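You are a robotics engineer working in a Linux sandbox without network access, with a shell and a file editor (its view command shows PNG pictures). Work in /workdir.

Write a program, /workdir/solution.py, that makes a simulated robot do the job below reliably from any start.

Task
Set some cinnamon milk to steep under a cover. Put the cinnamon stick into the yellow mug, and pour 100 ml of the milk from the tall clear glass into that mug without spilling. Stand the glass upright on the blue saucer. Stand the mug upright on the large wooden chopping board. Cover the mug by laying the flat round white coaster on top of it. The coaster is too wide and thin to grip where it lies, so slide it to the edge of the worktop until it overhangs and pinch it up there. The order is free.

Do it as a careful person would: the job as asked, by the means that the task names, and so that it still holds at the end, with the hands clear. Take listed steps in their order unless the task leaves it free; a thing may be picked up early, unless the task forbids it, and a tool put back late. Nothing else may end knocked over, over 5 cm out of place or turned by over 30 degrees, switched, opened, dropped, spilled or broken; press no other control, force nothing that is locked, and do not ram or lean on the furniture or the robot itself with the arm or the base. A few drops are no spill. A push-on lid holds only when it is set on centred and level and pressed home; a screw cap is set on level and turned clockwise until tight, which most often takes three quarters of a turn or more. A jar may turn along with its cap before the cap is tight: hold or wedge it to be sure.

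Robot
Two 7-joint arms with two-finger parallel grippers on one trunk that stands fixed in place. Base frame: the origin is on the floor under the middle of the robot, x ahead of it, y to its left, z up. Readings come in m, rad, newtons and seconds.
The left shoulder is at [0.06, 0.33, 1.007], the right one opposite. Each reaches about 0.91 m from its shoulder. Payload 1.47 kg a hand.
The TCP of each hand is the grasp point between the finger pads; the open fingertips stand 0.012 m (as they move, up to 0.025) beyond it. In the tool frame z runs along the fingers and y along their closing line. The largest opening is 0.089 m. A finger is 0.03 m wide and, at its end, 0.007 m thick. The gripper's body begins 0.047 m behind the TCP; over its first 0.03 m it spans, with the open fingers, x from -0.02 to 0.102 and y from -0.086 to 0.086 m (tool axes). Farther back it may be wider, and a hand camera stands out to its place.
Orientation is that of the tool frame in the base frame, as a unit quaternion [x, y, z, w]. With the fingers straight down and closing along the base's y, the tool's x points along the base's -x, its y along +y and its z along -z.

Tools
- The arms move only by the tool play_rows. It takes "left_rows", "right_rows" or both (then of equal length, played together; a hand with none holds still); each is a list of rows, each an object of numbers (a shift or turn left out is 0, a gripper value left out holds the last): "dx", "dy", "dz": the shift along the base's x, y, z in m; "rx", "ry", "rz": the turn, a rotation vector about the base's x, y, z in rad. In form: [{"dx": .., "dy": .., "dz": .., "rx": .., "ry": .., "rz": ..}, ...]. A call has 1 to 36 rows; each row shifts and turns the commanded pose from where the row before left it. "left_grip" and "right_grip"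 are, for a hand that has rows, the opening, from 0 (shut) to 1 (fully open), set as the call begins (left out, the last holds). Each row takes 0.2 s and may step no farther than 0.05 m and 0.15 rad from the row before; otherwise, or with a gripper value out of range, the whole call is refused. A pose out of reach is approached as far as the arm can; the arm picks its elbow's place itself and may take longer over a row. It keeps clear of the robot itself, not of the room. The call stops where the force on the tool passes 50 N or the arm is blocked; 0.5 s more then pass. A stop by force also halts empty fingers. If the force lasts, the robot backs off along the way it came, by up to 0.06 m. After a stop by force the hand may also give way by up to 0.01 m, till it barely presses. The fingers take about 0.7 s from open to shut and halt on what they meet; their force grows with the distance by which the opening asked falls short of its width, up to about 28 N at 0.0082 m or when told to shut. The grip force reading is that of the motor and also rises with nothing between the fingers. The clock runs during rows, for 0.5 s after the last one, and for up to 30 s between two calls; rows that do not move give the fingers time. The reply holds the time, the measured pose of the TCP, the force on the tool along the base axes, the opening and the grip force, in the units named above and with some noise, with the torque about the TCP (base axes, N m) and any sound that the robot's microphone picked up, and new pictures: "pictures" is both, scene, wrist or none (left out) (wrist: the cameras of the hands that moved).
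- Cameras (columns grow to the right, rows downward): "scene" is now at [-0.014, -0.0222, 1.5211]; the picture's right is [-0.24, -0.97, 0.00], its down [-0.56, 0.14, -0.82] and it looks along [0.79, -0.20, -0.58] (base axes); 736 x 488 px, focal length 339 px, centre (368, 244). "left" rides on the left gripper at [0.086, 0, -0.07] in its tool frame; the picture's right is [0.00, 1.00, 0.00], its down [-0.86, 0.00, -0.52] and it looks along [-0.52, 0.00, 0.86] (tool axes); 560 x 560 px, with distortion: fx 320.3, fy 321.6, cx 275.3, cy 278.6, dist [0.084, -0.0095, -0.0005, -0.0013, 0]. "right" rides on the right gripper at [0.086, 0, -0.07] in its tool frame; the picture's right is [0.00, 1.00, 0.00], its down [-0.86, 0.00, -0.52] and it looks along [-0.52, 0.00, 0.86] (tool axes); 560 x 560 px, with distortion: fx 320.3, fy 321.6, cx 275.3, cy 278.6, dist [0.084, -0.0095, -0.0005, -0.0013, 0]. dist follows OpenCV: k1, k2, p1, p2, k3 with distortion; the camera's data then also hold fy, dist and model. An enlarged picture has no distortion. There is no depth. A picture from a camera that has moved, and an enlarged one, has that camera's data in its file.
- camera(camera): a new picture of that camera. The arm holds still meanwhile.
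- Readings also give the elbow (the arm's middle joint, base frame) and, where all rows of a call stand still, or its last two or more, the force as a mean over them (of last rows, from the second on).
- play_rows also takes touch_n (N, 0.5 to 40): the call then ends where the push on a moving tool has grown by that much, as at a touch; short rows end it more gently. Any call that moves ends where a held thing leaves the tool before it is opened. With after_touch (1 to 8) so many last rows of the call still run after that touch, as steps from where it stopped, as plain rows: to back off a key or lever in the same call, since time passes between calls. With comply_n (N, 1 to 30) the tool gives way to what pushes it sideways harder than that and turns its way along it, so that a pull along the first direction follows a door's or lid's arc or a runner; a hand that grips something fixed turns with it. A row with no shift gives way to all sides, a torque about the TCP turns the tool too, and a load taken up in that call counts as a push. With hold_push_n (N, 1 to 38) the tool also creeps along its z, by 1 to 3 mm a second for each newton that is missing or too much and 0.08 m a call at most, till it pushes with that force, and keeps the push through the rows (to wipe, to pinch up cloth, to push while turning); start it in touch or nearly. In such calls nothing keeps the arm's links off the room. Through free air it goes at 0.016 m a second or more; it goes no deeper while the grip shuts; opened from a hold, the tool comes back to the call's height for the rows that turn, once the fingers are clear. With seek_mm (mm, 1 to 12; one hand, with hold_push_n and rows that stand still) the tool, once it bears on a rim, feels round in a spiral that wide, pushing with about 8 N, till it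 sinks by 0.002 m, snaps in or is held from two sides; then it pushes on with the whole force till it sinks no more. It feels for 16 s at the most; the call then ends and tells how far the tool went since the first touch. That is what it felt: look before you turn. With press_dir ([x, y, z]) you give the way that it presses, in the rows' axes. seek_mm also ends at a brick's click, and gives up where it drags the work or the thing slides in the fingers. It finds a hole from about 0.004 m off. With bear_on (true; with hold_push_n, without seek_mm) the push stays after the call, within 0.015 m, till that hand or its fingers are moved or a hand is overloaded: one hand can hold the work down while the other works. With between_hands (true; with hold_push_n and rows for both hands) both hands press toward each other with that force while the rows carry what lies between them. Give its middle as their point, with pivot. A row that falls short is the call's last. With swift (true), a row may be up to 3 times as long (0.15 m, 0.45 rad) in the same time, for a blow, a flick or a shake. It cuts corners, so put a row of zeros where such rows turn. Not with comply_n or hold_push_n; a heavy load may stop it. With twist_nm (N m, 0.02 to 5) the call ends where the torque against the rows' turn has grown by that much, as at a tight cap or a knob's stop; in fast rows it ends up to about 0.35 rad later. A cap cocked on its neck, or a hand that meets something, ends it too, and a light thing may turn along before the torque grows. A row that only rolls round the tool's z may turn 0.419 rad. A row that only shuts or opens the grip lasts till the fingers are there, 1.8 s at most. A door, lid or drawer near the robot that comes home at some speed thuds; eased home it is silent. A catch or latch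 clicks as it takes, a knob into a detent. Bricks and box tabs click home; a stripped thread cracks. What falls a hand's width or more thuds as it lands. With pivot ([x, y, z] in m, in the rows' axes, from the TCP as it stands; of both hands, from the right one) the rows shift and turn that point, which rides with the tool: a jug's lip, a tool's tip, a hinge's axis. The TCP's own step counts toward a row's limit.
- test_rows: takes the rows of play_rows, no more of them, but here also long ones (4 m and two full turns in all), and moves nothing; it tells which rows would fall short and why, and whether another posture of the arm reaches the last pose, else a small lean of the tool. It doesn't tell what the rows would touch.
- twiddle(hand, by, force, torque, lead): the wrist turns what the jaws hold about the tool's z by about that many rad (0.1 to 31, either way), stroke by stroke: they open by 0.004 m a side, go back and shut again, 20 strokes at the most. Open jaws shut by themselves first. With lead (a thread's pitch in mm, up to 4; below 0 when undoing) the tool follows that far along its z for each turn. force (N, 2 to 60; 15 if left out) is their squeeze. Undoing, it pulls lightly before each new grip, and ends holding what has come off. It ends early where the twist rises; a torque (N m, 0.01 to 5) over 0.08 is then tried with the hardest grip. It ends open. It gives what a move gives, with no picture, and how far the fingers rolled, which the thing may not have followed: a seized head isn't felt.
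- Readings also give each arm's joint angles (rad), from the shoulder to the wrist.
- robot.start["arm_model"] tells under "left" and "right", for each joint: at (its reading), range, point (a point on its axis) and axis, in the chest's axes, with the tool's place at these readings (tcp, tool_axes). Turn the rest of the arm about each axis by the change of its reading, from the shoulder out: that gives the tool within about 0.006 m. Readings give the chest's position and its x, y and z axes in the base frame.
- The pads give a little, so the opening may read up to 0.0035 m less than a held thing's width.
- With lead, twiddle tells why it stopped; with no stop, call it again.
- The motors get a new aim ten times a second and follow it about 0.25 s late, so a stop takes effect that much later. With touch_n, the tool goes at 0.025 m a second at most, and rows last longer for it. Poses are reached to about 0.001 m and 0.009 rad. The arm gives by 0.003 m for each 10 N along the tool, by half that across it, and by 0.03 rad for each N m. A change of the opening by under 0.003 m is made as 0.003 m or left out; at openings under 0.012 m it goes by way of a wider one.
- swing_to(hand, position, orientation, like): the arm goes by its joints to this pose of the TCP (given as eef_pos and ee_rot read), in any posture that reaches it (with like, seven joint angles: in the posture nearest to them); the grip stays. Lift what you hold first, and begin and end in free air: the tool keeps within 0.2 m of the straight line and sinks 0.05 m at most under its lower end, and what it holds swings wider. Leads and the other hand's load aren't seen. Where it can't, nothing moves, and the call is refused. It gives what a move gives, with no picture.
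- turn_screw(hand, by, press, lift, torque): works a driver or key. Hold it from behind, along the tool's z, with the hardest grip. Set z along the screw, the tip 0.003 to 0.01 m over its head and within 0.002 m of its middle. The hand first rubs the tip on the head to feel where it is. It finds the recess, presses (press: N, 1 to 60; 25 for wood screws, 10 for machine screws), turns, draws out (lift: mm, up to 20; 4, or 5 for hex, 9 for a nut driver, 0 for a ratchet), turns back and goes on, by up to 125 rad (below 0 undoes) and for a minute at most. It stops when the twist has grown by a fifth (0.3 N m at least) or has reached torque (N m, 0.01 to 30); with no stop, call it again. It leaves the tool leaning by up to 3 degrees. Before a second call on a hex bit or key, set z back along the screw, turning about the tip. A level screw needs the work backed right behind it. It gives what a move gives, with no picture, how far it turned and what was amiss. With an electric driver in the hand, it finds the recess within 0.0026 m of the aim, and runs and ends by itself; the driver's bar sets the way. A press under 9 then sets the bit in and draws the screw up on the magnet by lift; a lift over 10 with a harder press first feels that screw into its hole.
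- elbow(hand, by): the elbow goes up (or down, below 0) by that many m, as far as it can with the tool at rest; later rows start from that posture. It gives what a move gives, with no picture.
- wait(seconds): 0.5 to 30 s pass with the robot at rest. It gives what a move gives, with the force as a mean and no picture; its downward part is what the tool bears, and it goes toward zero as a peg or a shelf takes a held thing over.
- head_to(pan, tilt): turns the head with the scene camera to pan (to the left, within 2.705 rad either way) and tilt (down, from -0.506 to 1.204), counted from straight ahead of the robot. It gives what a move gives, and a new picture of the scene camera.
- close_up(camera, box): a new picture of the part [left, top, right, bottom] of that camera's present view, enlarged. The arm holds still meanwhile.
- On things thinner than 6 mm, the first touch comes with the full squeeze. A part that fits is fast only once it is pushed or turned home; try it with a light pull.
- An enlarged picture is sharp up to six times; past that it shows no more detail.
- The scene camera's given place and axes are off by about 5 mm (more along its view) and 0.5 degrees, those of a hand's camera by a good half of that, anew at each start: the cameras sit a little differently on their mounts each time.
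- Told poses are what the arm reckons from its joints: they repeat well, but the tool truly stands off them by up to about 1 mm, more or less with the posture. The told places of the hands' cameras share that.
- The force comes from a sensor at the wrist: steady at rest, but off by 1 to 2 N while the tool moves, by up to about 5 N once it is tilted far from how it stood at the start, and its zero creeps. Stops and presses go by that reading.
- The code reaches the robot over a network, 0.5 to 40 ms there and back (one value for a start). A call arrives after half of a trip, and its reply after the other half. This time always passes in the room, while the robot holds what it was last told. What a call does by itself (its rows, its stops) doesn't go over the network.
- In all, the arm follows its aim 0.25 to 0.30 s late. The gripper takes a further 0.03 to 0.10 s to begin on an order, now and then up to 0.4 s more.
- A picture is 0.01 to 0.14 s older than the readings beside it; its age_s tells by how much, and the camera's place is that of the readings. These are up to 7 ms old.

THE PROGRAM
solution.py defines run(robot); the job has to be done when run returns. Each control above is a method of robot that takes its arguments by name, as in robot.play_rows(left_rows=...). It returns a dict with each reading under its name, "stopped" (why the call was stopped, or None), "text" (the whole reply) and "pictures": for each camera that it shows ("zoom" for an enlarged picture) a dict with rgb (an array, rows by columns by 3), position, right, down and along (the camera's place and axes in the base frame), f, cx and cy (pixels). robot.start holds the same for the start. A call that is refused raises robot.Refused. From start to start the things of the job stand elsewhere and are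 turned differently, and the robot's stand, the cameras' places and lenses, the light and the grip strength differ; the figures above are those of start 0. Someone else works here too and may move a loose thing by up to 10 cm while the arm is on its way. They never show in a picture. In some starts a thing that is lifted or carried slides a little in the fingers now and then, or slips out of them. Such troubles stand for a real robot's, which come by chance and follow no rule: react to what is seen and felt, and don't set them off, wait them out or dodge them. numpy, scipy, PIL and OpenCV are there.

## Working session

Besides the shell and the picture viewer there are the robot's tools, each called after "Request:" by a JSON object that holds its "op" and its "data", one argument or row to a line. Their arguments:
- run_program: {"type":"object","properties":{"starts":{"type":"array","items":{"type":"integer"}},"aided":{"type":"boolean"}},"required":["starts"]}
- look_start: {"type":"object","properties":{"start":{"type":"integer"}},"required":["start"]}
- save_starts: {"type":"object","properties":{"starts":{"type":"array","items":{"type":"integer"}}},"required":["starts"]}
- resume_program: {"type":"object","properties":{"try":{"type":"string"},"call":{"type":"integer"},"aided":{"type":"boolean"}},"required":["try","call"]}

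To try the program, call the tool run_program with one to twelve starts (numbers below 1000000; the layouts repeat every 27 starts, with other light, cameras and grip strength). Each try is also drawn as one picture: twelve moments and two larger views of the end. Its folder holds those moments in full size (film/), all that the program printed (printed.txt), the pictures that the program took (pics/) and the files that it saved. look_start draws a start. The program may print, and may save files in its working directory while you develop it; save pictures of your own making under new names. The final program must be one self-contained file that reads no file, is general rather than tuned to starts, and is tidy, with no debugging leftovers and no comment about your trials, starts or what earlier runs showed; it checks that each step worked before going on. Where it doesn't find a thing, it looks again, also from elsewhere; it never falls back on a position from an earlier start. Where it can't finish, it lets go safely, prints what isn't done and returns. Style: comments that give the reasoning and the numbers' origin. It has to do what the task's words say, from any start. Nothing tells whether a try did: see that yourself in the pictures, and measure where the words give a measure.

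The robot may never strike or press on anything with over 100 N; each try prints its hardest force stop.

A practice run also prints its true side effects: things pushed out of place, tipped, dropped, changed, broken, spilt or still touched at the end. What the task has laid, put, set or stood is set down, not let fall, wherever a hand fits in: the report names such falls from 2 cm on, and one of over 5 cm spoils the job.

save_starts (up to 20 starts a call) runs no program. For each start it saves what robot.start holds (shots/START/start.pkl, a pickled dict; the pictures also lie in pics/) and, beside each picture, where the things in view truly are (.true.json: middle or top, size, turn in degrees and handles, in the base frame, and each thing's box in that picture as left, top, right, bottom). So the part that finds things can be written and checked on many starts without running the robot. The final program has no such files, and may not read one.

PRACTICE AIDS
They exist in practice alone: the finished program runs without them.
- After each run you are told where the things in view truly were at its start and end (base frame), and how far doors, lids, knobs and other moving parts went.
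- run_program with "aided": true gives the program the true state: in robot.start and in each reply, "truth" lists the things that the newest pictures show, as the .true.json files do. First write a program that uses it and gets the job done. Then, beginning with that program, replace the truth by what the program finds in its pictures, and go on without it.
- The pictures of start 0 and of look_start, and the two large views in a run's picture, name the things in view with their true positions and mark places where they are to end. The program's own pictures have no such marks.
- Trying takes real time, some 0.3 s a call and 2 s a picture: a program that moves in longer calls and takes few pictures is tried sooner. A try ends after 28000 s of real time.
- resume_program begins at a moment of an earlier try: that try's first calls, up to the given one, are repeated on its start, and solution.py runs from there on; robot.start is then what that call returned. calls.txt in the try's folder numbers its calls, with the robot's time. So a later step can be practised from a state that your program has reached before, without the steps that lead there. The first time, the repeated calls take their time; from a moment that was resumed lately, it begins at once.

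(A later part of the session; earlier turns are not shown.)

```bash
cd /workdir; cat src/f_body.py; sed -n 1,300p src/g_job.py
```

```text
# ---------------------------------------------------------------------------------------------
# Driving the robot
# ---------------------------------------------------------------------------------------------

# The most that a row of 0.2 s shifts and turns; the robot allows 0.05 m and 0.15 rad.
BRISK, CAREFUL = (0.04, 0.14), (0.022, 0.08)


class Body:
    """The robot's controls, with its newest readings kept."""

    def __init__(self, robot):
        self.robot, self.readings = robot, robot.start
        self.arms = {hand: Arm(robot.start, hand) for hand in HANDS}
        self.trail = []             # the legs gone through since a thing was last gripped

    def call(self, control, **arguments):
        try:
            reply = getattr(self.robot, control)(**arguments)
        except self.robot.Refused as refusal:
            raise Trouble(f"{control} was refused: {refusal}") from refusal
        if "left_eef_pos" in reply:
            self.readings = reply
        return reply

    def pose(self, hand):
        return (np.array(self.readings[hand + "_eef_pos"]),
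                Rotation.from_quat(self.readings[hand + "_ee_rot"]).as_matrix())

    def joints(self, hand):
        return np.array(self.readings[hand + "_joint angles"])

    def width(self, hand):
        return self.readings[hand + "_gripper_width"]

    def play(self, hand, steps, **extras):
        """Play rows of (shift, turn), 36 to a call. Returns why they stopped, or None."""
        rows = [dict(zip(("dx", "dy", "dz", "rx", "ry", "rz"), map(float, step))) for step in steps]
        for first in range(0, len(rows), 36):
            reply = self.call("play_rows", **{hand + "_rows": rows[first:first + 36]}, **extras)
            if reply["stopped"]:
                return reply["stopped"]
        return None

    def steps_through(self, hand, legs, pace, eased):
        place, frame = self.pose(hand)
        steps = []
        for leg in legs:
            whole = np.r_[leg.place - place, turn_between(frame, leg.frame)]
            size = max(np.linalg.norm(whole[:3]) / pace[0], np.linalg.norm(whole[3:]) / pace[1])
            # An eased leg follows half a cosine, whose top speed is pi / 2 times its mean.
            marks = np.linspace(0, 1, int(size * (np.pi / 2 if eased else 1)) + 2)
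            steps += list(np.outer(np.diff((1 - np.cos(np.pi * marks)) / 2 if eased else marks), whole))
            place, frame = leg.place, leg.frame
        return steps

    def move(self, hand, legs, pace=BRISK, eased=True):
        """Go through the legs and make sure of having arrived."""
        # The arm trails its aim by 0.3 s, so a still row lets the last reading catch up.
        stopped = self.play(hand, self.steps_through(hand, legs, pace, eased) + [np.zeros(6)])
        place, frame = self.pose(hand)
        if stopped:
            raise Trouble(f"the {hand} arm was stopped: {stopped}")
        if (np.linalg.norm(place - legs[-1].place) > 0.01
                or np.linalg.norm(turn_between(frame, legs[-1].frame)) > 3 * DEG):
            raise Trouble(f"the {hand} arm fell short")
        self.trail += legs

    def feel(self, hand, legs, force, step=0.005):
        """Creep through the legs until the force on the tool changes. Returns whether it did."""
        stopped = self.play(hand, self.steps_through(hand, legs, (step, 0.04), False), touch_n=force)
        if stopped and "as much as was asked" not in stopped:
            raise Trouble(f"the {hand} arm was stopped: {stopped}")
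        return bool(stopped)

    def shifted(self, hand, shift):
        place, frame = self.pose(hand)
        return Leg(place + shift, frame, self.width(hand))

    def grip(self, hand, opening):
        """Set the jaws and return their width once they have come to rest."""
        self.play(hand, np.zeros((5, 6)), **{hand + "_grip": float(np.clip(opening / OPEN, 0, 1))})
        return self.width(hand)

    def swing(self, hand, joints, stride=1.4):
        """Go to a posture, in strides short enough that the robot keeps to the line that was checked."""
        start = self.joints(hand)
        for posture in np.linspace(start, joints, int(np.abs(joints - start).max() / stride) + 2)[1:]:
            place, frame, _, _ = self.arms[hand].forward(posture[None])
            try:
                reply = self.call("swing_to", hand=hand, position=place[0].tolist(), like=posture.tolist(),
                                  orientation=Rotation.from_matrix(frame[0]).as_quat().tolist())
            except Trouble:
                # The robot refuses a stride on which the tool would stray far from a straight line.
                if stride < 0.4:
                    raise
                return self.swing(hand, joints, stride / 2)
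            if reply["stopped"]:
                raise Trouble(f"the {hand} arm was stopped: {reply['stopped']}")

    def picture(self, camera):
        return self.call("camera", camera=camera)["pictures"][camera]


# ---------------------------------------------------------------------------------------------
# The job
# ---------------------------------------------------------------------------------------------

# What a hand holds, with the choices that have been made for it.
Held = namedtuple("Held", "name hand choice")

UNDONE = {"mug": "the mug is not on the board", "milk": "the milk is not poured",
          "glass": "the glass is not on the saucer", "stick": "the stick is not in the mug",
          "coaster": "the mug is not covered"}


class Job:
    def __init__(self, robot):
        self.body = Body(robot)
        self.eyes = Eyes(self.body)
        self.scene = self.eyes.scene
        self.moves = Moves(self.scene, self.body.arms)
        self.busy = set(HANDS)      # the arms that are not parked
        self.held = None
        self.tried = []             # the orientations in which the present step has been begun
        self.stick_let_go = False   # whether the stick has been let go inside the mug

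    # ----- getting about -----

    def planner(self, hand, leeway=0.0, **further):
        arms, other = self.body.arms, HANDS[1 - HANDS.index(hand)]
        resting = robot_obstacles(arms, hand, parked(arms[other], other, self.scene))
        return Planner(hand, arms[hand], {**self.scene.obstacles(), **resting, **further}, leeway)

    def plans(self, stages, breadth, hands=HANDS):
        """Plans for a whole step, by either arm from any posture, best first."""
        return sorted((plan for hand in hands for plan in
                       self.planner(hand).search(stages, self.body.joints(hand), {}, True, breadth)),
                      key=lambda plan: plan.cost)

    def onward(self, hand, stages, choice):
        """The legs and choices of the next stage, such that the later ones can follow from it."""
        # A fresh look may put a thing a few millimetres nearer to the hand than it was planned for.
        for breadth, leeway in ((20, 0.0), (120, 0.0), (120, 0.005)):
            plans = self.planner(hand, leeway).search(stages, self.body.joints(hand), choice, False, breadth)
            if plans:
                return plans[0].stages[0]
        raise Trouble(f"the {hand} arm has no clear way on from where it is")

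    def way_to(self, hand, joints):
        """Postures through which an arm can swing clear to the given one, or None."""
        start, plain = self.body.joints(hand), self.planner(hand)
        # Things may be moved unseen, so a way higher than the tallest of them comes first.
        high = self.planner(hand, unseen=self.scene.slab(0.0, 2.0, TOP + GLASS_HEIGHT))
        ends_high = high.clearance(np.array([start, joints]), OPEN).min() > 0
        return ends_high and high.swing_way(start, joints) or plain.swing_way(start, joints)

    def park(self, hands=HANDS):
        for hand in hands:
            if hand in self.busy:
                way = self.way_to(hand, parked(self.body.arms[hand], hand, self.scene))
                if not way:
                    raise Trouble(f"the {hand} arm has no clear way back")
                for posture in way:
                    self.body.swing(hand, posture)
                self.busy.discard(hand)

    def begin(self, stages, hands=HANDS):
        """Swing the best-placed arm to where a step begins, with the other one parked."""
        for breadth in (30, 150):
            for plan in self.plans(stages, breadth, hands):
                way = self.way_to(plan.hand, plan.first)
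                if way:
                    self.park([hand for hand in HANDS if hand != plan.hand])
                    self.busy.add(plan.hand)
                    self.body.grip(plan.hand, plan.stages[0][0][0].width)
                    for posture in way:
                        self.body.swing(plan.hand, posture)
                    trace("begin", plan.hand, plan.cost, plan.first, len(way))
                    return plan.hand
        raise NoWay("neither arm has a clear way")

    # ----- looking about -----

    def look_out(self, point, wanted=(), hands=HANDS):
        """Look down at a point with a hand's camera. Returns the names of the things that show."""
        try:
            return self.eyes.look_round(self.begin([partial(self.moves.look_out, point)], hands), wanted)
        except NoWay:
            return set()

    def survey(self):
        """Find everything afresh: with the head, then from close above, then along the whole worktop."""
        scene = self.scene
        self.park()
        glimpsed = self.eyes.survey()
        wanted = set(FINDERS) - ({"stick"} if scene.spiced else set())
        # Over the open worktop each hand's camera also gets a clear sight of its own fingers.
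        for hand in HANDS:
            for depth in (0.28, 0.36):
                if not self.eyes.calibrated(hand):
                    wanted -= self.look_out(scene.spot(scene.middle, depth), wanted, [hand])
        for name in FINDERS:
            if name in wanted and name in scene.things:
                wanted -= self.look_out(scene.things[name].foot, wanted)
        for aside in (0.15, -0.15, 0.42, -0.42):
            for depth in (0.12, 0.32):
                if wanted:
                    wanted -= self.look_out(scene.spot(scene.middle + aside, depth), wanted)
        scene.missing = wanted - glimpsed - ({"mug"} if scene.covered() else set())
        # A stick that was let go in the mug and lies nowhere else is hidden by the mug's wall.
        if "stick" in scene.missing and self.stick_let_go:
            scene.spice()

    def find(self, hand, name):
        """Look at a thing that has to be there. Returns by how much its place has changed."""
        change = self.eyes.look_at(hand, name)
        if change is None:
            raise Trouble(f"the {name} is not where it was")
        return change

    def moved(self, hand, name):
        """Whether what the held thing is brought to has moved; the hand may well hide it."""
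        return (self.eyes.look_at(hand, name, (self.held.name, self.held.choice["grip"])) or 0.0) > 0.02

    # ----- taking hold -----

    def reach(self, name, stages):
        """Do a step's first stage, which ends just before a thing, and see that it is still there."""
        stages = [partial(self.moves.afresh, list(self.tried), stages[0])] + stages[1:]
        hand = self.begin(stages)
        self.tried.append(self.body.pose(hand)[1])
        self.eyes.look_round(hand)
        for _ in range(3):
            legs, choice = self.onward(hand, stages, {})
            self.body.move(hand, legs)
            if self.find(hand, name) < 0.02:
                return hand, choice
        raise Trouble(f"the {name} does not stay where it is seen")

    def close_on(self, hand, name, choice):
        # The full squeeze comes 0.0082 under a thing's width. Asking for no less than that keeps
        # the jaws from shoving the thing about, should it slip from between them.
        found = self.body.grip(hand, WIDTHS[name] - 0.011)
        trace("grip", name, found, self.body.readings[hand + "_finger_force"])
        if abs(found - WIDTHS[name] + 0.001) > 0.0045:
            raise Trouble(f"the jaws shut to {found:.3f} m, which is not the {name}")
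        self.held = Held(name, hand, choice)
        self.body.trail = [self.body.shifted(hand, 0)]

    def still_held(self):
        name, hand, _ = self.held
        if abs(self.body.width(hand) - WIDTHS[name] + 0.001) > 0.0045:
            self.held = None
            raise Trouble(f"the {name} has slipped out of the fingers")

    def let_go(self, hand, opening):
        self.body.grip(hand, opening)
        self.held = None

    # ----- the mug and the glass -----

    def regard(self, hand, name, choice):
        """See how the held vessel sits in the fingers now."""
        self.still_held()
        seen = self.eyes.seat(hand, name, choice["grip"])
        grip, (place, frame) = seen or choice["grip"], self.body.pose(hand)
        choice = {**choice, "grip": grip, "seen": bool(seen), "foot": place + frame @ grip.foot,
                  "azimuth": bearing(frame @ grip.frame[:, 0])}
        self.held = Held(name, hand, choice)
        return choice

    def secure(self, hand, name, choice, limits=(0.016, 7 * DEG)):
        """As regard, but a vessel that has slid or turned far is not taken any further."""
        choice = self.regard(hand, name, choice)
        if not choice["seen"] or any(slip(choice["first grip"], choice["grip"]) > limits):
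            raise Trouble(f"the {name} has slid in the fingers")
        return choice

    def unshifted(self, hand, name, choice):
        """For pouring, any slide is too much: the glass may also have turned by more than can be seen."""
        return self.secure(hand, name, choice, (0.003, 1 * DEG))

    def gauge(self, hand):
        """Measure the milk in the glass before the hand, from higher up if need be."""
        for _ in range(3):
            if self.eyes.gauge(hand):
                return True
            self.body.move(hand, [self.body.shifted(hand, UP * 0.02)])
        return False

    def pick_vessel(self, name, later):
        take = partial(self.moves.take_vessel, name)
        hand, choice = self.reach(name, [partial(self.moves.reach_vessel, name), take] + later)
        if name == "glass" and not self.gauge(hand) and self.scene.milk is None:
            raise Trouble("the milk's surface does not show")
        (before, around), choice = self.onward(hand, [take] + later, choice)
        self.body.move(hand, [before])
        if self.body.feel(hand, [around], 6.0):
            raise Trouble(f"the fingers met something on their way round the {name}")
        self.body.move(hand, [around])
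        self.close_on(hand, name, choice)
        upright, choice = choice["grip"].frame, self.regard(hand, name, choice)
        choice["first grip"] = choice["grip"]._replace(frame=upright)
        self.body.move(hand, [self.body.shifted(hand, UP * 0.02)], CAREFUL)
        return hand, self.secure(hand, name, choice)

    def up_to_saucer(self, hand, legs, grip):
        """The legs as far as to where a carried vessel comes next to the saucer, or None if it does not."""
        saucer, last = self.scene.things.get("saucer"), self.body.shifted(hand, 0)

        def gap(leg):
            return flat(leg.place + leg.frame @ grip.foot - saucer.foot) - SAUCER_RADIUS - MUG_RADIUS

        if saucer and gap(last) > 0.025:
            for done, (start, end) in enumerate(zip([last] + legs, legs)):
                for share in np.linspace(0, 1, 100):
                    part = end._replace(place=start.place + share * (end.place - start.place),
                                        frame=turn(share * turn_between(start.frame, end.frame)) @ start.frame)
                    if gap(part) < 0.01:
                        return legs[:done] + [part]
        return None

    def convey(self, hand, name, stages, choice, check):
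        """Carry a vessel through a stage, all but its last leg, and check it on the way.

        A vessel that slips lands and drags, which changes the force by about its weight, 3 N. One
        that only slides lower would push the light saucer along unfelt, so it is checked before that.
        """
        for _ in range(7):
            legs, planned = self.onward(hand, stages, choice)
            partway = self.up_to_saucer(hand, legs[:-1], choice["grip"])
            jolted = self.body.feel(hand, partway or legs[:-1], 2.8)
            trace("convey", name, jolted, self.body.readings["time_s"], self.body.readings[hand + "_force"], self.body.readings[hand + "_finger_force"])
            if not jolted and not partway:
                return check(hand, name, planned), planned["foot"]
            self.body.call("wait", seconds=1.0)
            choice = check(hand, name, choice)
        raise Trouble(f"the {name} keeps meeting something")

    def stand(self, hand, name, spot, choice):
        """Lower the held vessel onto a spot and leave it there."""
        axes = turn(UP * choice["azimuth"])
        over, under = (carrying(choice["grip"], spot + UP * rise, axes, 0) for rise in (0.012, -0.012))
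        self.body.feel(hand, [over], 2.8)
        if not self.body.feel(hand, [under], 2.5, 0.0015):
            raise Trouble(f"the {name} met nothing to stand on")
        # The ground is met within 0.003 of the reckoned height; the saucer's rim is 0.013 over its well.
        if self.body.pose(hand)[0][2] > over.place[2] - 0.005:
            self.body.move(hand, [self.body.shifted(hand, UP * 0.01)], CAREFUL)
            raise Trouble(f"the {name} met something on its way down")
        trace("stood", name, self.body.pose(hand)[0] - under.place - UP * 0.012, self.body.readings[hand + "_force"])
        self.leave(hand, name, spot, choice)

    def leave(self, hand, name, spot, choice):
        """Let go of a standing vessel, withdraw, and see that it stays."""
        self.eyes.expect(name, Thing(spot, choice["azimuth"] + choice["handle"]))
        self.let_go(hand, OPEN)
        legs, _ = self.onward(hand, [partial(self.moves.leave_vessel, name)],
                              {**choice, "leg": self.body.shifted(hand, 0)})
        self.body.move(hand, legs[:1], CAREFUL)
        self.body.move(hand, [self.body.shifted(hand, UP * 0.04)])
        self.find(hand, name)
        if name == "glass":
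            self.gauge(hand)
        self.body.move(hand, legs[1:])

    def put_stages(self, name, spots):
        return [partial(self.moves.put_vessel, name, spots), partial(self.moves.leave_vessel, name)]

    def deliver(self, hand, name, spots, base, choice):
        """Take the held vessel to the best of the spots on a base, which may have been moved meanwhile."""
        for _ in range(3):
            choice, aim = self.convey(hand, name, self.put_stages(name, spots()), choice, self.secure)
            if not self.moved(hand, base):
                spot = min((spot for spot, _ in spots()), key=lambda spot: flat(spot - aim))
                return self.stand(hand, name, spot, choice)
        raise Trouble(f"the {base} does not stay where it is seen")

    def mug_to_board(self):
        hand, choice = self.pick_vessel("mug", self.put_stages("mug", self.moves.board_spots()))
        self.deliver(hand, "mug", self.moves.board_spots, "board", choice)

    def glass_to_saucer(self):
        hand, choice = self.pick_vessel("glass", self.put_stages("glass", self.moves.saucer_spots()))
        self.deliver(hand, "glass", self.moves.saucer_spots, "saucer", choice)

    # ----- pouring -----

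    def tilt(self, hand, choice):
        return np.arccos(min(1.0, (self.body.pose(hand)[1] @ choice["grip"].frame)[2, 2]))

    def tip(self, hand, choice, end, knee=MOST_TILT):
        """Turn the glass about its lip: 12 degrees a second, but 3.5 beyond a knee, where milk runs."""
        start = self.tilt(hand, choice)
        tilts = np.r_[np.arange(0.0, knee, 2.5 * DEG), np.arange(knee, MOST_TILT, 0.7 * DEG)]
        tilts = tilts[(tilts > min(start, end)) & (tilts < max(start, end))]
        # Going back is done twice as fast, which cuts the stream off cleanly.
        tilts = np.r_[tilts if end > start else tilts[::-2], end]
        self.body.move(hand, [self.moves.tipped(choice, tilt) for tilt in tilts], CAREFUL, eased=False)

    def pour(self, hand, choice):
        """Tip the glass until what is to stay in it stands level with its lip."""
        scene = self.scene
```

```bash
cd /workdir; sed -n 300,600p src/g_job.py
```

```text
        scene = self.scene
        keep = max(scene.filled - DOSE, 0.0)
        knee, end = tilt_that_keeps(scene.milk) - 9 * DEG, tilt_that_keeps(keep)
        try:
            # A last look before any milk runs.
            self.tip(hand, choice, knee, knee)
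            self.unshifted(hand, "glass", choice)
            if self.moved(hand, "mug"):
                raise Trouble("the mug is no longer under the glass's lip")
            # A degree is 6 ml and the arm misses by up to half a degree; a short last move makes that up.
            self.tip(hand, choice, end - 1.5 * DEG, knee)
            trace("tilt", (end - 1.5 * DEG) / DEG, self.tilt(hand, choice) / DEG)
            self.tip(hand, choice, end, knee)
            self.body.call("wait", seconds=4.0)
            trace("tilt", end / DEG, self.tilt(hand, choice) / DEG, "keep", keep, "slant", choice["slant"] / DEG)
            scene.milk = keep
            self.tip(hand, choice, knee, knee)
            self.regard(hand, "glass", choice)
        finally:
            # A glass that has slid is righted as it sits now, or its foot would come down on the board.
            if self.held:
                self.tip(hand, {**choice, "grip": self.held.choice["grip"]}, 0.0, knee)

    def pour_milk(self):
        """Pour and stand the glass on the saucer. Its gauging there tells whether more has to follow."""
        later = [self.moves.bring_glass, self.moves.tip_glass]
        later += self.put_stages("glass", self.moves.saucer_spots())
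        hand, choice = self.pick_vessel("glass", later)
        if not self.scene.poured():
            for _ in range(3):
                choice, _ = self.convey(hand, "glass", later, choice, self.unshifted)
                if not self.moved(hand, "mug"):
                    break
            else:
                raise Trouble("the mug does not stay where it is seen")
            self.pour(hand, choice)
            choice = self.secure(hand, "glass", self.held.choice)
        self.deliver(hand, "glass", self.moves.saucer_spots, "saucer", choice)

    # ----- the stick -----

    def stick_to_mug(self):
        stages = [self.moves.reach_stick, self.moves.take_stick, self.moves.bring_stick, self.moves.put_stick]
        hand, choice = self.reach("stick", stages)
        (over, down, lifted, raised), choice = self.onward(hand, stages[1:], choice)
        self.body.move(hand, [over, down._replace(place=down.place + UP * 0.008)])
        if not self.body.feel(hand, [down._replace(place=down.place - UP * 0.006)], 3.0, 0.0012):
            raise Trouble("the fingertips did not meet the worktop beside the stick")
        trace("stick touch", self.body.pose(hand)[0] - down.place, self.body.readings[hand + "_force"])
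        self.body.move(hand, [self.body.shifted(hand, UP * 0.0015)])
        self.close_on(hand, "stick", choice)
        self.body.move(hand, [lifted, raised])
        for _ in range(3):
            self.still_held()
            legs, choice = self.onward(hand, stages[2:], choice)
            self.body.move(hand, legs)
            self.still_held()
            if not self.moved(hand, "mug"):
                break
        else:
            raise Trouble("the mug does not stay where it is seen")
        (over, inside, out, high), choice = self.onward(hand, stages[3:], choice)
        self.body.move(hand, [over])
        touched = self.body.feel(hand, [inside], 2.5)
        trace("stick in", touched, self.body.pose(hand)[0] - inside.place, self.body.readings[hand + "_force"])
        if touched and self.body.pose(hand)[0][2] > inside.place[2] + 0.025:
            raise Trouble("the stick met something on its way into the mug")
        self.let_go(hand, STICK_WIDTH + 0.007)
        self.stick_let_go = True
        del self.scene.things["stick"]
        self.body.move(hand, [out], CAREFUL)
        self.eyes.look_round(hand)
        self.body.move(hand, [high])
        if not self.scene.spiced:
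            self.look_out(self.scene.things["mug"].foot)
        if not self.scene.spiced:
            raise Trouble("the stick does not show in the mug")

    # ----- the coaster -----

    def cover_stages(self):
        return [self.moves.reach_overhang, self.moves.pinch_coaster, self.moves.bring_coaster,
                self.moves.lay_coaster]

    def overhang_places(self):
        """Places along the edge from which the coaster can be pinched and laid on, with their costs."""
        scene, coaster, places = self.scene, self.scene.things["coaster"], []
        for aside in (0.0, 0.04, -0.04, 0.09, -0.09, 0.15, -0.15):
            along = coaster.foot @ scene.leftward + aside
            scene.things["coaster"] = Thing(scene.spot(along, OVERHANG_DEPTH), 0.0)
            places += [(along, plan.cost + 4 * abs(aside)) for plan in self.plans(self.cover_stages(), 12)[:1]]
        scene.things["coaster"] = coaster
        return places

    def overhangs(self):
        """Whether the lower finger has 0.008 of room between the worktop and where it is to pinch."""
        return self.scene.covered() or self.scene.depth(self.scene.things["coaster"].foot) < PINCH_RADIUS - 0.008

    def slide_coaster(self):
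        stages = [self.moves.reach_coaster, partial(self.moves.slide_coaster, self.overhang_places())]
        hand, choice = self.reach("coaster", stages)
        (over, down, drawn, off, high), choice = self.onward(hand, stages[1:], choice)
        self.body.move(hand, [over])
        if not self.body.feel(hand, [down._replace(place=down.place - UP * 0.004)], 3.0, 0.0012):
            raise Trouble("the fingertips did not meet the coaster")
        trace("press", self.body.pose(hand)[0] - down.place, self.body.readings[hand + "_force"])
        # The rubber tips grip the coaster better than it grips the worktop, at any push.
        slide = self.body.shifted(hand, at_height(drawn.place - down.place, 0.0))
        stopped = self.body.play(hand, self.body.steps_through(hand, [slide], (0.01, 0.1), True),
                                 hold_push_n=6.0, press_dir=[0, 0, -1])
        trace("drawn", stopped, self.body.pose(hand)[0] - drawn.place, self.body.readings[hand + "_force"])
        self.eyes.expect("coaster", Thing(choice["foot"], 0.0))
        self.body.move(hand, [self.body.shifted(hand, off.place - drawn.place), high])
        self.look_out(choice["foot"] + self.scene.inward * 0.03)

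    def cover_mug(self):
        stages = self.cover_stages()
        hand, choice = self.reach("coaster", stages)
        if not self.overhangs():
            raise Trouble("the coaster no longer overhangs")
        (before, around, lifted), choice = self.onward(hand, stages[1:], choice)
        self.body.move(hand, [before])
        if self.body.feel(hand, [around], 3.0, 0.004):
            raise Trouble("the fingers met something on their way round the coaster")
        self.body.move(hand, [around])
        self.close_on(hand, "coaster", choice)
        self.body.move(hand, [lifted], CAREFUL)
        for _ in range(3):
            self.still_held()
            place, frame = self.body.pose(hand)
            legs, choice = self.onward(hand, stages[2:], {**choice, "foot": place + frame @ choice["grip"].foot})
            self.body.move(hand, legs, CAREFUL)
            self.still_held()
            if not self.moved(hand, "mug"):
                break
        else:
            raise Trouble("the mug does not stay where it is seen")
        (over, laid, back, high), choice = self.onward(hand, stages[3:], choice)
        self.body.move(hand, [over], CAREFUL)
        touched = self.body.feel(hand, [laid._replace(place=laid.place - UP * 0.004)], 2.0, 0.0012)
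        trace("laid", touched, self.body.pose(hand)[0] - laid.place, self.body.readings[hand + "_force"])
        if not touched:
            raise Trouble("the coaster did not meet the mug's rim")
        self.let_go(hand, 0.025)
        self.eyes.expect("coaster", Thing(self.scene.things["mug"].foot + UP * MUG_HEIGHT, 0.0))
        self.body.move(hand, [back], CAREFUL)
        self.body.move(hand, [high])

    # ----- the whole -----

    def put_down(self, passed_over):
        """Stand a held vessel on one of the nearest free spots; take the stick or the coaster back."""
        self.still_held()
        name, hand, choice = self.held
        if name in SIDE_GRIPS:
            choice = self.regard(hand, name, choice)
            spots = self.scene.free_spots(name, choice["foot"])
            # One that has slid right down to a free spot is not lifted again by so poor a hold.
            if choice["seen"] and spots and np.linalg.norm(spots[0][0] - choice["foot"]) < 0.004:
                self.leave(hand, name, spots[0][0], choice)
            else:
                stages = self.put_stages(name, spots[passed_over:])
                choice, spot = self.convey(hand, name, stages, choice, self.regard)
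                self.stand(hand, name, spot, choice)
        else:
            origin, *trail = self.body.trail
            self.body.move(hand, trail[::-1] + [origin._replace(place=origin.place + UP * 0.015)], CAREFUL)
            self.body.feel(hand, [origin], 2.5, 0.0015)
            self.let_go(hand, PINCH_OPENING)

    def clear_hands(self):
        """Put down what is held, then take the hands back and up, out of whatever they may be round."""
        for attempt in range(4):
            try:
                if self.held and attempt:
                    self.body.move(self.held.hand, [self.body.shifted(self.held.hand, UP * 0.03)], CAREFUL)
                if self.held:
                    self.put_down(attempt)
            except Exception as trouble:
                print(f"Trouble: {trouble}.")
                trace("TROUBLE", repr(trouble), __import__("traceback").format_exc() if not isinstance(trouble, Trouble) else "")
        if self.held:
            self.body.feel(self.held.hand, [self.body.shifted(self.held.hand, -UP * 0.3)], 3.0, 0.003)
            self.let_go(self.held.hand, OPEN)
        for hand in self.busy:
            place, frame = self.body.pose(hand)
            if place[2] < HIGH - 0.02:
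                wide = self.body.width(hand) > 0.05
                self.body.grip(hand, OPEN if wide else max(self.body.width(hand), 0.025))
                # Level fingers may lie under something; steep ones have nothing over them.
                back = place + (UP * 0.01 - at_height(frame[:, 2], 0) * STAND_OFF if wide or frame[2, 2] > -0.2
                                else UP * 0.05)
                self.body.move(hand, [Leg(back, frame, OPEN), self.moves.overhead(hand, back, frame, OPEN)], CAREFUL)

    def lacks(self):
        """The parts of the job that do not hold, as far as is known."""
        scene, things = self.scene, self.scene.things

        def on(upper, lower, reach):
            return scene.knows(upper, lower) and flat(things[upper].foot - things[lower].foot) < reach

        # The saucer's well and the coaster's brim leave the glass and the mug 0.015 and 0.025 of play.
        holds = {"mug": scene.knows("mug", "board") and scene.on_board(things["mug"].foot, MUG_RADIUS + 0.03),
                 "milk": scene.poured(), "glass": on("glass", "saucer", 0.014), "stick": scene.spiced,
                 "coaster": on("coaster", "mug", 0.015)}
        return {part for part in holds if not holds[part]}

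    def next_steps(self):
        """The steps that may come next, best first; a later one may clear the way for an earlier."""
        scene, lacks = self.scene, self.lacks()
        is_open = scene.knows("mug") and not scene.covered()
        overhangs, filled = scene.knows("coaster") and self.overhangs(), lacks - {"glass"} == {"coaster"}
        can_place = is_open and scene.knows("board")
        # As a last resort, a mug that was pushed aside on the board goes back to where it is handiest.
        astray = can_place and all(flat(spot - scene.things["mug"].foot) > 0.02
                                   for spot, _ in self.moves.board_spots())
        steps = ((self.mug_to_board, "mug" in lacks and can_place),
                 (self.stick_to_mug, "stick" in lacks and is_open and scene.knows("stick")),
                 (self.pour_milk, "milk" in lacks and is_open and scene.knows("glass", "saucer")),
                 (self.glass_to_saucer, "glass" in lacks and scene.knows("glass", "saucer")),
                 (self.cover_mug, filled and overhangs),
                 (self.slide_coaster, is_open and scene.knows("coaster") and (filled or not overhangs)),
                 (self.mug_to_board, "mug" not in lacks and astray))
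        return [step for step, due in steps if due]

    def advance(self):
        """Do the first step for which there is a way. Returns whether there was one."""
        for step in self.next_steps():
            try:
                trace("STEP", step.__name__, self.body.readings["time_s"])
                step()
                self.tried.clear()
                return True
            except NoWay:
                trace("NOWAY")
                continue
        return False

    def work(self):
        """One round: look at everything, then go on from step to step. Returns whether any was done."""
        self.clear_hands()
        self.survey()
        steps = 0
        while steps < 8 and self.advance():
            steps += 1
        return steps > 0

    def do(self):
        """Work in rounds until a fresh look leaves nothing to do; a trouble only ends its round."""
        for _ in range(16):
            try:
                if not self.work():
                    break
            except Exception as trouble:    # also a fit that breaks down on an odd picture
                print(f"Trouble: {trouble}.")
                trace("TROUBLE", repr(trouble), self.body.readings["time_s"], __import__("traceback").format_exc() if not isinstance(trouble, Trouble) else "")
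        try:
            self.clear_hands()
            self.park()
        except Exception as trouble:
            print(f"Trouble: {trouble}.")
        if self.lacks():
            print("Not done: " + "; ".join(UNDONE[part] for part in UNDONE if part in self.lacks()) + ".")
        else:
            print(f"Done: {self.scene.filled - self.scene.milk:.0f} ml of milk steep under the coaster.")


def run(robot):
    try:
        job = Job(robot)
    except Trouble as trouble:
        print(f"Nothing is done: {trouble}.")
    else:
        job.do()
```

```bash
cd /workdir; cat src/e1_view.py src/e2_find.py
```

```text
# ---------------------------------------------------------------------------------------------
# Pictures
# ---------------------------------------------------------------------------------------------

class View:
    """A picture with its camera's place and lens; the shift corrects the place, in camera axes."""

    def __init__(self, picture, shift=(0.0, 0.0, 0.0)):
        self.rgb = picture["rgb"].astype(np.float32)
        self.axes = np.array([picture["right"], picture["down"], picture["along"]], float)
        self.position = np.array(picture["position"], float) + shift @ self.axes
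        self.focal = np.array([picture["f"], picture.get("fy", picture["f"])], float)
        self.centre = np.array([picture["cx"], picture["cy"]], float)
        self.distortion = picture.get("dist", (0.0,) * 5)
        self.clear = np.pad(np.ones(np.subtract(self.rgb.shape[:2], 6), np.float32), 3)
        self.error = 0.006, 0.01        # of the camera's place and axes, as told for the head's

    def project(self, points):
        """Pixel places of points; those beside or behind the camera land outside the picture."""
        local = (points - self.position) @ self.axes.T
        x, y = np.moveaxis(np.clip(local[..., :2] / np.maximum(local[..., 2:], 1e-6), -1.7, 1.7), -1, 0)
        k1, k2, p1, p2, k3 = self.distortion
        r = x * x + y * y
        gain = 1 + r * (k1 + r * (k2 + r * k3))
        return self.centre + self.focal * np.stack([x * gain + 2 * p1 * x * y + p2 * (r + 2 * x * x),
                                                    y * gain + 2 * p2 * x * y + p1 * (r + 2 * y * y)], -1)

    def sample(self, image, pixels):
        """Values of an image at a one- or two-dimensional array of pixel places."""
        # The camera's data count from the picture's corner, OpenCV from the first pixel's middle.
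        places = (pixels - 0.5).astype(np.float32).reshape(-1, pixels.shape[-2], 2)
        values = cv2.remap(image, places, None, cv2.INTER_LINEAR, borderMode=cv2.BORDER_REPLICATE)
        return values.reshape(pixels.shape[:-1] + image.shape[2:])

    def shows(self, pixels):
        return self.sample(self.clear, pixels) > 0.5

    def silhouette(self, points):
        """The pixels that a convex body with these points would cover."""
        hull = cv2.convexHull(np.round(self.project(points)).astype(np.int32))
        return cv2.fillConvexPoly(np.zeros_like(self.clear), hull, 1.0)

    def hide(self, balls):
        """Leave out of account whatever is seen behind these spheres."""
        for ball in balls:
            way = ball[:3] - self.position
            if way @ self.axes[2] > ball[3]:
                across = np.linalg.svd(way[None])[2][[1, 2, 0]]
                self.clear *= 1 - self.silhouette(ball[:3] + circle(ball[3], 0.0, 12) @ across)


class Patch:
    """A level grid of points, onto which pictures are laid as if seen from straight above."""

    def __init__(self, middle, yaw, half_sizes, cell):
        self.middle, self.yaw, self.cell = at_height(middle, 0.0), yaw, cell
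        along, across = (np.arange(-int(half / cell), int(half / cell) + 1) * cell for half in half_sizes)
        self.points = (self.middle + along[:, None, None] * heading(yaw)
                       + across[None, :, None] * heading(yaw + np.pi / 2))

    def seen_in(self, view, z):
        """The picture on this grid at a height, and which cells the picture covers."""
        pixels = view.project(self.points + UP * z)
        # Where a cell spans several pixels, they are averaged first.
        span = self.cell * view.focal[0] / np.linalg.norm(self.middle + UP * z - view.position)
        return view.sample(blurred(view.rgb, max(0.5, 0.4 * span)), pixels), view.shows(pixels)


def blurred(image, sigma):
    return cv2.GaussianBlur(image, (0, 0), sigma)


def ramp(values, low, high):
    return np.clip((values - low) / (high - low), 0, 1)


# Colours are compared as logarithms of ratios, which the light's strength does not change.
# The 12 added to each keeps the grain of dark parts from counting as colour.

def lightness(rgb):
    return np.log(rgb.mean(-1) + 12)


def yellowness(rgb):
    """Up to 0.1 for the worktop, about 0.2 for the board, and 0.3 to 1.5 for the mug."""
    return np.maximum(np.log((np.minimum(rgb[..., 0], rgb[..., 1]) + 12) / (rgb[..., 2] + 12)), 0)


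def redness(rgb):
    """Red over green: within 0.25 of zero for the mug, more for the stick."""
    return np.log((rgb[..., 0] + 12) / (rgb[..., 1] + 12))


def warmth(rgb):
    """Up to 0.18 for the worktop, 0.15 more for the board, about 1 for the stick, -1 for the saucer."""
    return np.log((rgb[..., 0] + 12) / (rgb[..., 2] + 12))


def is_light(rgb):
    """Half as bright as the worktop or more; the worktop is the brightest tenth of any picture."""
    grey = rgb.mean(-1)
    return grey > 0.5 * max(np.percentile(grey, 90), 150)


def is_brown(rgb):
    """Red over green over blue, unlike the mug (red equals green) and crimson (blue over green)."""
    return (redness(rgb) > 0.25) & (yellowness(rgb) > 0.2)


def edges(channel, covered, faintest):
    """Slopes down and across an image, scaled so that any edge well above the grain has length one."""
    slopes = np.stack(np.gradient(blurred(channel, 0.8)), -1) * covered[..., None]
    squares = (slopes ** 2).sum(-1)
    grain = max(faintest, 2 * np.sqrt(np.median(squares[covered]))) if covered.any() else faintest
    return (slopes / np.sqrt(squares + grain ** 2)[..., None]).astype(np.float32)


# ---------------------------------------------------------------------------------------------
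# Finding things that stand or lie on the worktop
# ---------------------------------------------------------------------------------------------

def correlate(image, kernel):
    return cv2.filter2D(image.astype(np.float32), -1, kernel.astype(np.float32),
                        borderType=cv2.BORDER_CONSTANT)


def polar_grid(radius, cell):
    steps = np.arange(-int(radius / cell) - 4, int(radius / cell) + 5) * cell
    return np.hypot(steps[:, None], steps), np.arctan2(steps, steps[:, None])


def ring_match(slopes, covered, radius, cell, rising=False, arc=None):
    """For each cell, how well edges run round it at a radius: 1 is perfect, 0 is chance.

    With "rising" the channel has to grow outward there; otherwise any step or line counts.
    "arc" limits the match to the half that faces that direction.
    """
    distance, angle = polar_grid(radius, cell)
    weight = np.exp(-0.5 * ((distance - radius) / max(cell, 0.001)) ** 2)
    if arc is not None:
        weight *= np.cos(angle - arc) > 0
    weight /= weight.sum()
    a, b = slopes[..., 0], slopes[..., 1]
    if not rising:
        a, b, angle = a * a - b * b, 2 * a * b, 2 * angle
    match = correlate(a, weight * np.cos(angle)) + correlate(b, weight * np.sin(angle))
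    # A ring that is partly out of view is judged by the rest, if that is most of it.
    return match / np.maximum(correlate(covered, weight), 0.6)


def band_mean(image, covered, inner, outer, cell):
    """For each cell, the image's mean between two radii round it."""
    distance, _ = polar_grid(outer, cell)
    band = (distance >= inner) & (distance <= outer)
    band = band / band.sum()
    return correlate(image * covered, band) / np.maximum(correlate(covered, band), 0.4)


def saucer_match(view, patch, z):
    rgb, covered = patch.seen_in(view, z + SAUCER_HEIGHT - 0.001)
    rim = ring_match(edges(warmth(rgb), covered, 0.06), covered, SAUCER_RADIUS, patch.cell, rising=True)
    return rim * ramp(band_mean(warmth(rgb) < -0.35, covered, 0.04, 0.06, patch.cell), 0.15, 0.4)


def saucer_glimpse(view, patch, z):
    """For when the hand hides its rim: the disc that takes in all that is blue and nothing white."""
    rgb, covered = patch.seen_in(view, z + SAUCER_HEIGHT - 0.004)
    blue = covered & (warmth(rgb) < -0.3)
    # White that is seen through the glass may be the milk's gleam on its wall.
    plain = view.sample(view.clear, view.project(patch.points + UP * (z + SAUCER_HEIGHT - 0.004))) > 0.9
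    white = plain & is_light(rgb) & (warmth(rgb) > -0.1)
    disc = polar_grid(SAUCER_RADIUS, patch.cell)[0] < SAUCER_RADIUS
    return correlate(1.0 * blue - white, disc) / max(blue.sum(), 0.1 * disc.sum())


def yellow_ring(rgb, covered, radius, cell):
    """For each cell, how much more yellow it is just outside a radius than within."""
    return (band_mean(yellowness(rgb), covered, radius, radius + 0.004, cell)
            - band_mean(yellowness(rgb), covered, 0, radius - 0.005, cell))


def mug_match(view, patch, z):
    """The mug is white inside, so its rim is a yellow ring whichever way one looks at it."""
    rgb, covered = patch.seen_in(view, z + MUG_HEIGHT)
    inner = ring_match(edges(yellowness(rgb), covered, 0.03), covered, MUG_INNER, patch.cell, rising=True)
    # Any edge of the board is half such a ring, but wood is paler and redder than the rim all round.
    yellow = (yellowness(rgb) > 0.3) & (np.abs(redness(rgb)) < 0.25)
    return (inner * ramp(yellow_ring(rgb, covered, MUG_INNER, patch.cell), 0.04, 0.16)
            * ramp(band_mean(yellow, covered, MUG_INNER, MUG_INNER + 0.004, patch.cell), 0.3, 0.6))


def coaster_match(view, patch, z):
    """White on white, the coaster shows only by the thin shade beyond the edge of its top."""
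    rgb, covered = patch.seen_in(view, z + COASTER_HEIGHT)
    slopes = edges(-lightness(rgb), covered, 0.003)
    edge, within = (0.7 * ring_match(slopes, covered, radius, patch.cell)
                    + 0.3 * ring_match(slopes, covered, radius, patch.cell, rising=True)
                    for radius in (COASTER_RADIUS, COASTER_RADIUS - 0.008))
    pale = (np.abs(warmth(rgb)) < 0.3) & is_light(rgb)
    return (edge - np.maximum(within, 0)) * ramp(band_mean(pale, covered, 0, 0.06, patch.cell), 0.45, 0.7)


def glass_match(view, patch, z):
    """The clear glass shows by the colourless ring of its rim and by the near half of its foot."""
    rgb, covered = patch.seen_in(view, z + GLASS_HEIGHT)
    rim = ring_match(edges(lightness(rgb), covered, 0.004), covered, GLASS_BORE[1], patch.cell)
    rim *= ramp(yellow_ring(rgb, covered, GLASS_BORE[1], patch.cell), 0.35, 0.15)
    rgb, covered = patch.seen_in(view, z + 0.001)
    foot = ring_match(edges(lightness(rgb), covered, 0.004), covered, GLASS_BORE[0], patch.cell,
                      arc=bearing(view.position - patch.middle) - patch.yaw)
    return 0.7 * rim + 0.3 * foot


def peak(match, patch):
    """The place and value of a map's highest point, between the cells."""
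    row, column = np.unravel_index(np.argmax(match), match.shape)
    around = np.s_[max(row - 2, 0):row + 3, max(column - 2, 0):column + 3]
    weight = np.maximum(match[around] - 0.8 * match[row, column], 0) + 1e-9
    return np.average(patch.points[around], axis=(0, 1), weights=weight), float(match[row, column])


# Each finder returns the best candidate as (place, yaw, score). "handicap" is taken off the score
# in each cell: much where the thing cannot be, a little away from where it was last seen.

def find_round(match, view, patch, z, handicap, _):
    place, score = peak(match(view, patch, z) - handicap, patch)
    return place, 0.0, score


def find_mug(view, patch, z, handicap, known_yaw):
    """The handle is where its line shows yellow outside the body, or else hidden by the body."""
    place, score = peak(mug_match(view, patch, z) - handicap, patch)
    foot, yaws = at_height(place, z), np.arange(-180, 180, 2) * DEG
    yellow = blurred(np.minimum(view.rgb[..., 0], view.rgb[..., 1]) - view.rgb[..., 2], 0.7)
    full = np.median(view.sample(yellow, view.project(foot + circle(MUG_INNER + 0.002, MUG_HEIGHT, 40))))
    body = view.silhouette(foot + np.vstack([circle(MUG_RADIUS + 0.002, MUG_HEIGHT, 20),
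                                             circle(MUG_RADIUS - 0.002, 0.0, 20)]))
    pixels = view.project(foot + np.array([[heading(yaw) * reach + UP * height
                                            for reach, height in HANDLE_LINE] for yaw in yaws]))
    votes = (ramp(view.sample(yellow, pixels), 0.55 * full, 0.95 * full + 1) - 0.4) * view.shows(pixels)
    votes = (votes * (1 - view.sample(body, pixels))).sum(1)
    if known_yaw is not None:
        votes += 0.3 * np.exp(5 * (np.cos(yaws - known_yaw) - 1))
    votes = sum(np.roll(votes, step) for step in range(-3, 4))
    return place, float(yaws[np.argmax(votes)]), score


def find_stick(view, patch, z, handicap, _):
    """A brown streak of the right size on light ground, darker than the board's grain."""
    rgb, covered = patch.seen_in(view, z + STICK_HEIGHT * 0.6)
    count, labels, boxes, _ = cv2.connectedComponentsWithStats((is_brown(rgb) & covered).astype(np.uint8))
    light, level, best = is_light(rgb), lightness(rgb), (patch.middle, 0.0, 0.0)
    for label in range(1, count):
        if 0.4 < boxes[label, cv2.CC_STAT_AREA] * patch.cell ** 2 / (STICK_LENGTH * STICK_WIDTH) < 2.2:
            blob = labels == label
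            points = patch.points[blob]
            axes = np.linalg.svd(points - points.mean(0), full_matrices=False)[2]
            low, high = (points @ axes.T).min(0), (points @ axes.T).max(0)
            fringe = (cv2.dilate(blob.astype(np.uint8), np.ones((13, 13))) > 0) & ~blob
            score = (ramp(abs(high[0] - low[0] - STICK_LENGTH), 0.018, 0.006) * ramp(high[1] - low[1], 0.03, 0.02)
                     * ramp(level[fringe].mean() - level[blob].mean(), 0.2, 0.4)
                     * light[fringe].mean() - handicap[blob].mean())
            if score > best[2]:
                best = (low + high) / 2 @ axes, bearing(axes[0]), float(score)
    return best


def find_board(view, patch, z, handicap, known_yaw):
    """The rectangle that takes in all the light wood and none of the white top, even if part is hidden."""
    rgb, covered = patch.seen_in(view, z + BOARD_HEIGHT * 0.7)
    warm = warmth(rgb)
    light = covered & is_light(rgb) & (warm > -0.15)
    if light.sum() < 50:
        return patch.middle, 0.0, 0.0
    # The least warm of the light cells tell the worktop's tint under this light and camera.
    excess = warm - min(np.percentile(warm[light], 20), 0.18)
    kinds = (2 * ramp(excess, 0.05, 0.12) - 1) * light * (excess < 0.5)
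    distance, angle = polar_grid(np.hypot(*BOARD_SIZE) / 2, patch.cell)
    # Three tenths of the board have to be in view for a full score.
    enough = max(np.maximum(kinds, 0).sum(), 0.3 * np.prod(BOARD_SIZE) / patch.cell ** 2)

    def best_at(yaw):
        spans = distance * np.abs([np.cos(angle + patch.yaw - yaw), np.sin(angle + patch.yaw - yaw)])
        inside = np.prod([ramp(size / 2 - span, -patch.cell / 2, patch.cell / 2)
                          for size, span in zip(BOARD_SIZE, spans)], axis=0)
        place, score = peak(correlate(kinds, inside) / enough - handicap, patch)
        turned = 0.0 if known_yaw is None else abs(np.sin(yaw - known_yaw))
        return place, yaw, score - 0.3 * turned

    best = max(map(best_at, (known_yaw or 0.0) + np.arange(-90, 90, 10) * DEG), key=lambda found: found[2])
    return max(map(best_at, best[1] + np.arange(-6, 7) * DEG), key=lambda found: found[2])


# For each thing: its finder, the cell to work in, its height, and the least score that is believed,
# halfway between its own and that of other things. A change of less than "slack" is not believed.
Finder = namedtuple("Finder", "find cell height least slack", defaults=(0.0,))
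FINDERS = {"board": Finder(find_board, 0.005, BOARD_HEIGHT, 0.5),
           "saucer": Finder(partial(find_round, saucer_match), 0.0015, SAUCER_HEIGHT, 0.35),
           "mug": Finder(find_mug, 0.0012, MUG_HEIGHT, 0.4),
           "glass": Finder(partial(find_round, glass_match), 0.0012, GLASS_HEIGHT, 0.5),
           "coaster": Finder(partial(find_round, coaster_match), 0.0012, COASTER_HEIGHT, 0.33),
           "stick": Finder(find_stick, 0.0012, STICK_HEIGHT, 0.5)}

# Finders for looking past a held thing. The mug hides the board's corners; the glass bends the
# mug's outline by up to 0.013, and hides all but a sliver of the saucer.
PAST_HELD = {("mug", "board"): FINDERS["board"]._replace(slack=0.04),
             ("glass", "mug"): FINDERS["mug"]._replace(slack=0.016),
             ("glass", "saucer"): Finder(partial(find_round, saucer_glimpse), 0.002, SAUCER_HEIGHT, 0.5, 0.02)}


def corners_in(view, board):
    """How many of the board's corners are in view; it takes three to place it."""
    corners = np.array([(x, y, 0) for x in (-0.5, 0.5) for y in (-0.5, 0.5)]) * (*BOARD_SIZE, 0)
    return view.shows(view.project(board.foot + corners @ turn(UP * board.yaw).T)).sum()


def stick_shows_in(view, mug):
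    """Whether a square centimetre of brown is seen through the mug's mouth."""
    patch = Patch(mug, 0.0, (MUG_INNER, MUG_INNER), 0.001)
    rgb, covered = patch.seen_in(view, mug[2] + MUG_HEIGHT)
    within = flat(patch.points - mug) < MUG_INNER - 0.003
    return (is_brown(rgb) & covered & within).sum() * patch.cell ** 2 > 0.0001


def worktop_middle(views, patch):
    """The place along the edge round which the most of the white top shows over the dark cupboards."""
    votes = 0
    for view in views:
        rgb, covered = patch.seen_in(view, TOP - TOP_THICKNESS)
        before, _, behind = (part.mean(0) for part in np.array_split(lightness(rgb), 3))
        votes += np.where(behind - before > 0.6, 1, -1) * covered.all(0)
    sums = np.convolve(votes, np.ones(int(TOP_WIDTH / patch.cell)), "same")
    return float(patch.points[0, sums == sums.max()].mean(0) @ heading(patch.yaw + np.pi / 2))


def front_edge(view, z, patch, facings):
    """The longest straight line with light behind it and dark before it: (facing, distance, length)."""
    rgb, covered = patch.seen_in(view, z)
    slopes = edges(lightness(rgb), covered, 0.15)
    strong = (slopes ** 2).sum(-1) > 0.1
    slopes, points = slopes[strong] @ turn(UP * patch.yaw)[:2, :2].T, patch.points[strong]
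    best = (0.0, 0.0, 0.0)
    for facing in facings:
        votes = np.maximum(slopes @ heading(facing)[:2], 0) ** 6
        distances = points @ heading(facing)
        sums, bins = np.histogram(distances, np.arange(0.2, 0.9, patch.cell), weights=votes)
        sums = np.convolve(sums, (0.25, 0.5, 0.25), "same")
        near = np.abs(distances - bins[np.argmax(sums)] - patch.cell / 2) < 2.5 * patch.cell
        if sums.max() * patch.cell > best[2]:
            best = facing, float(np.average(distances[near], weights=votes[near])), sums.max() * patch.cell
    return best
```

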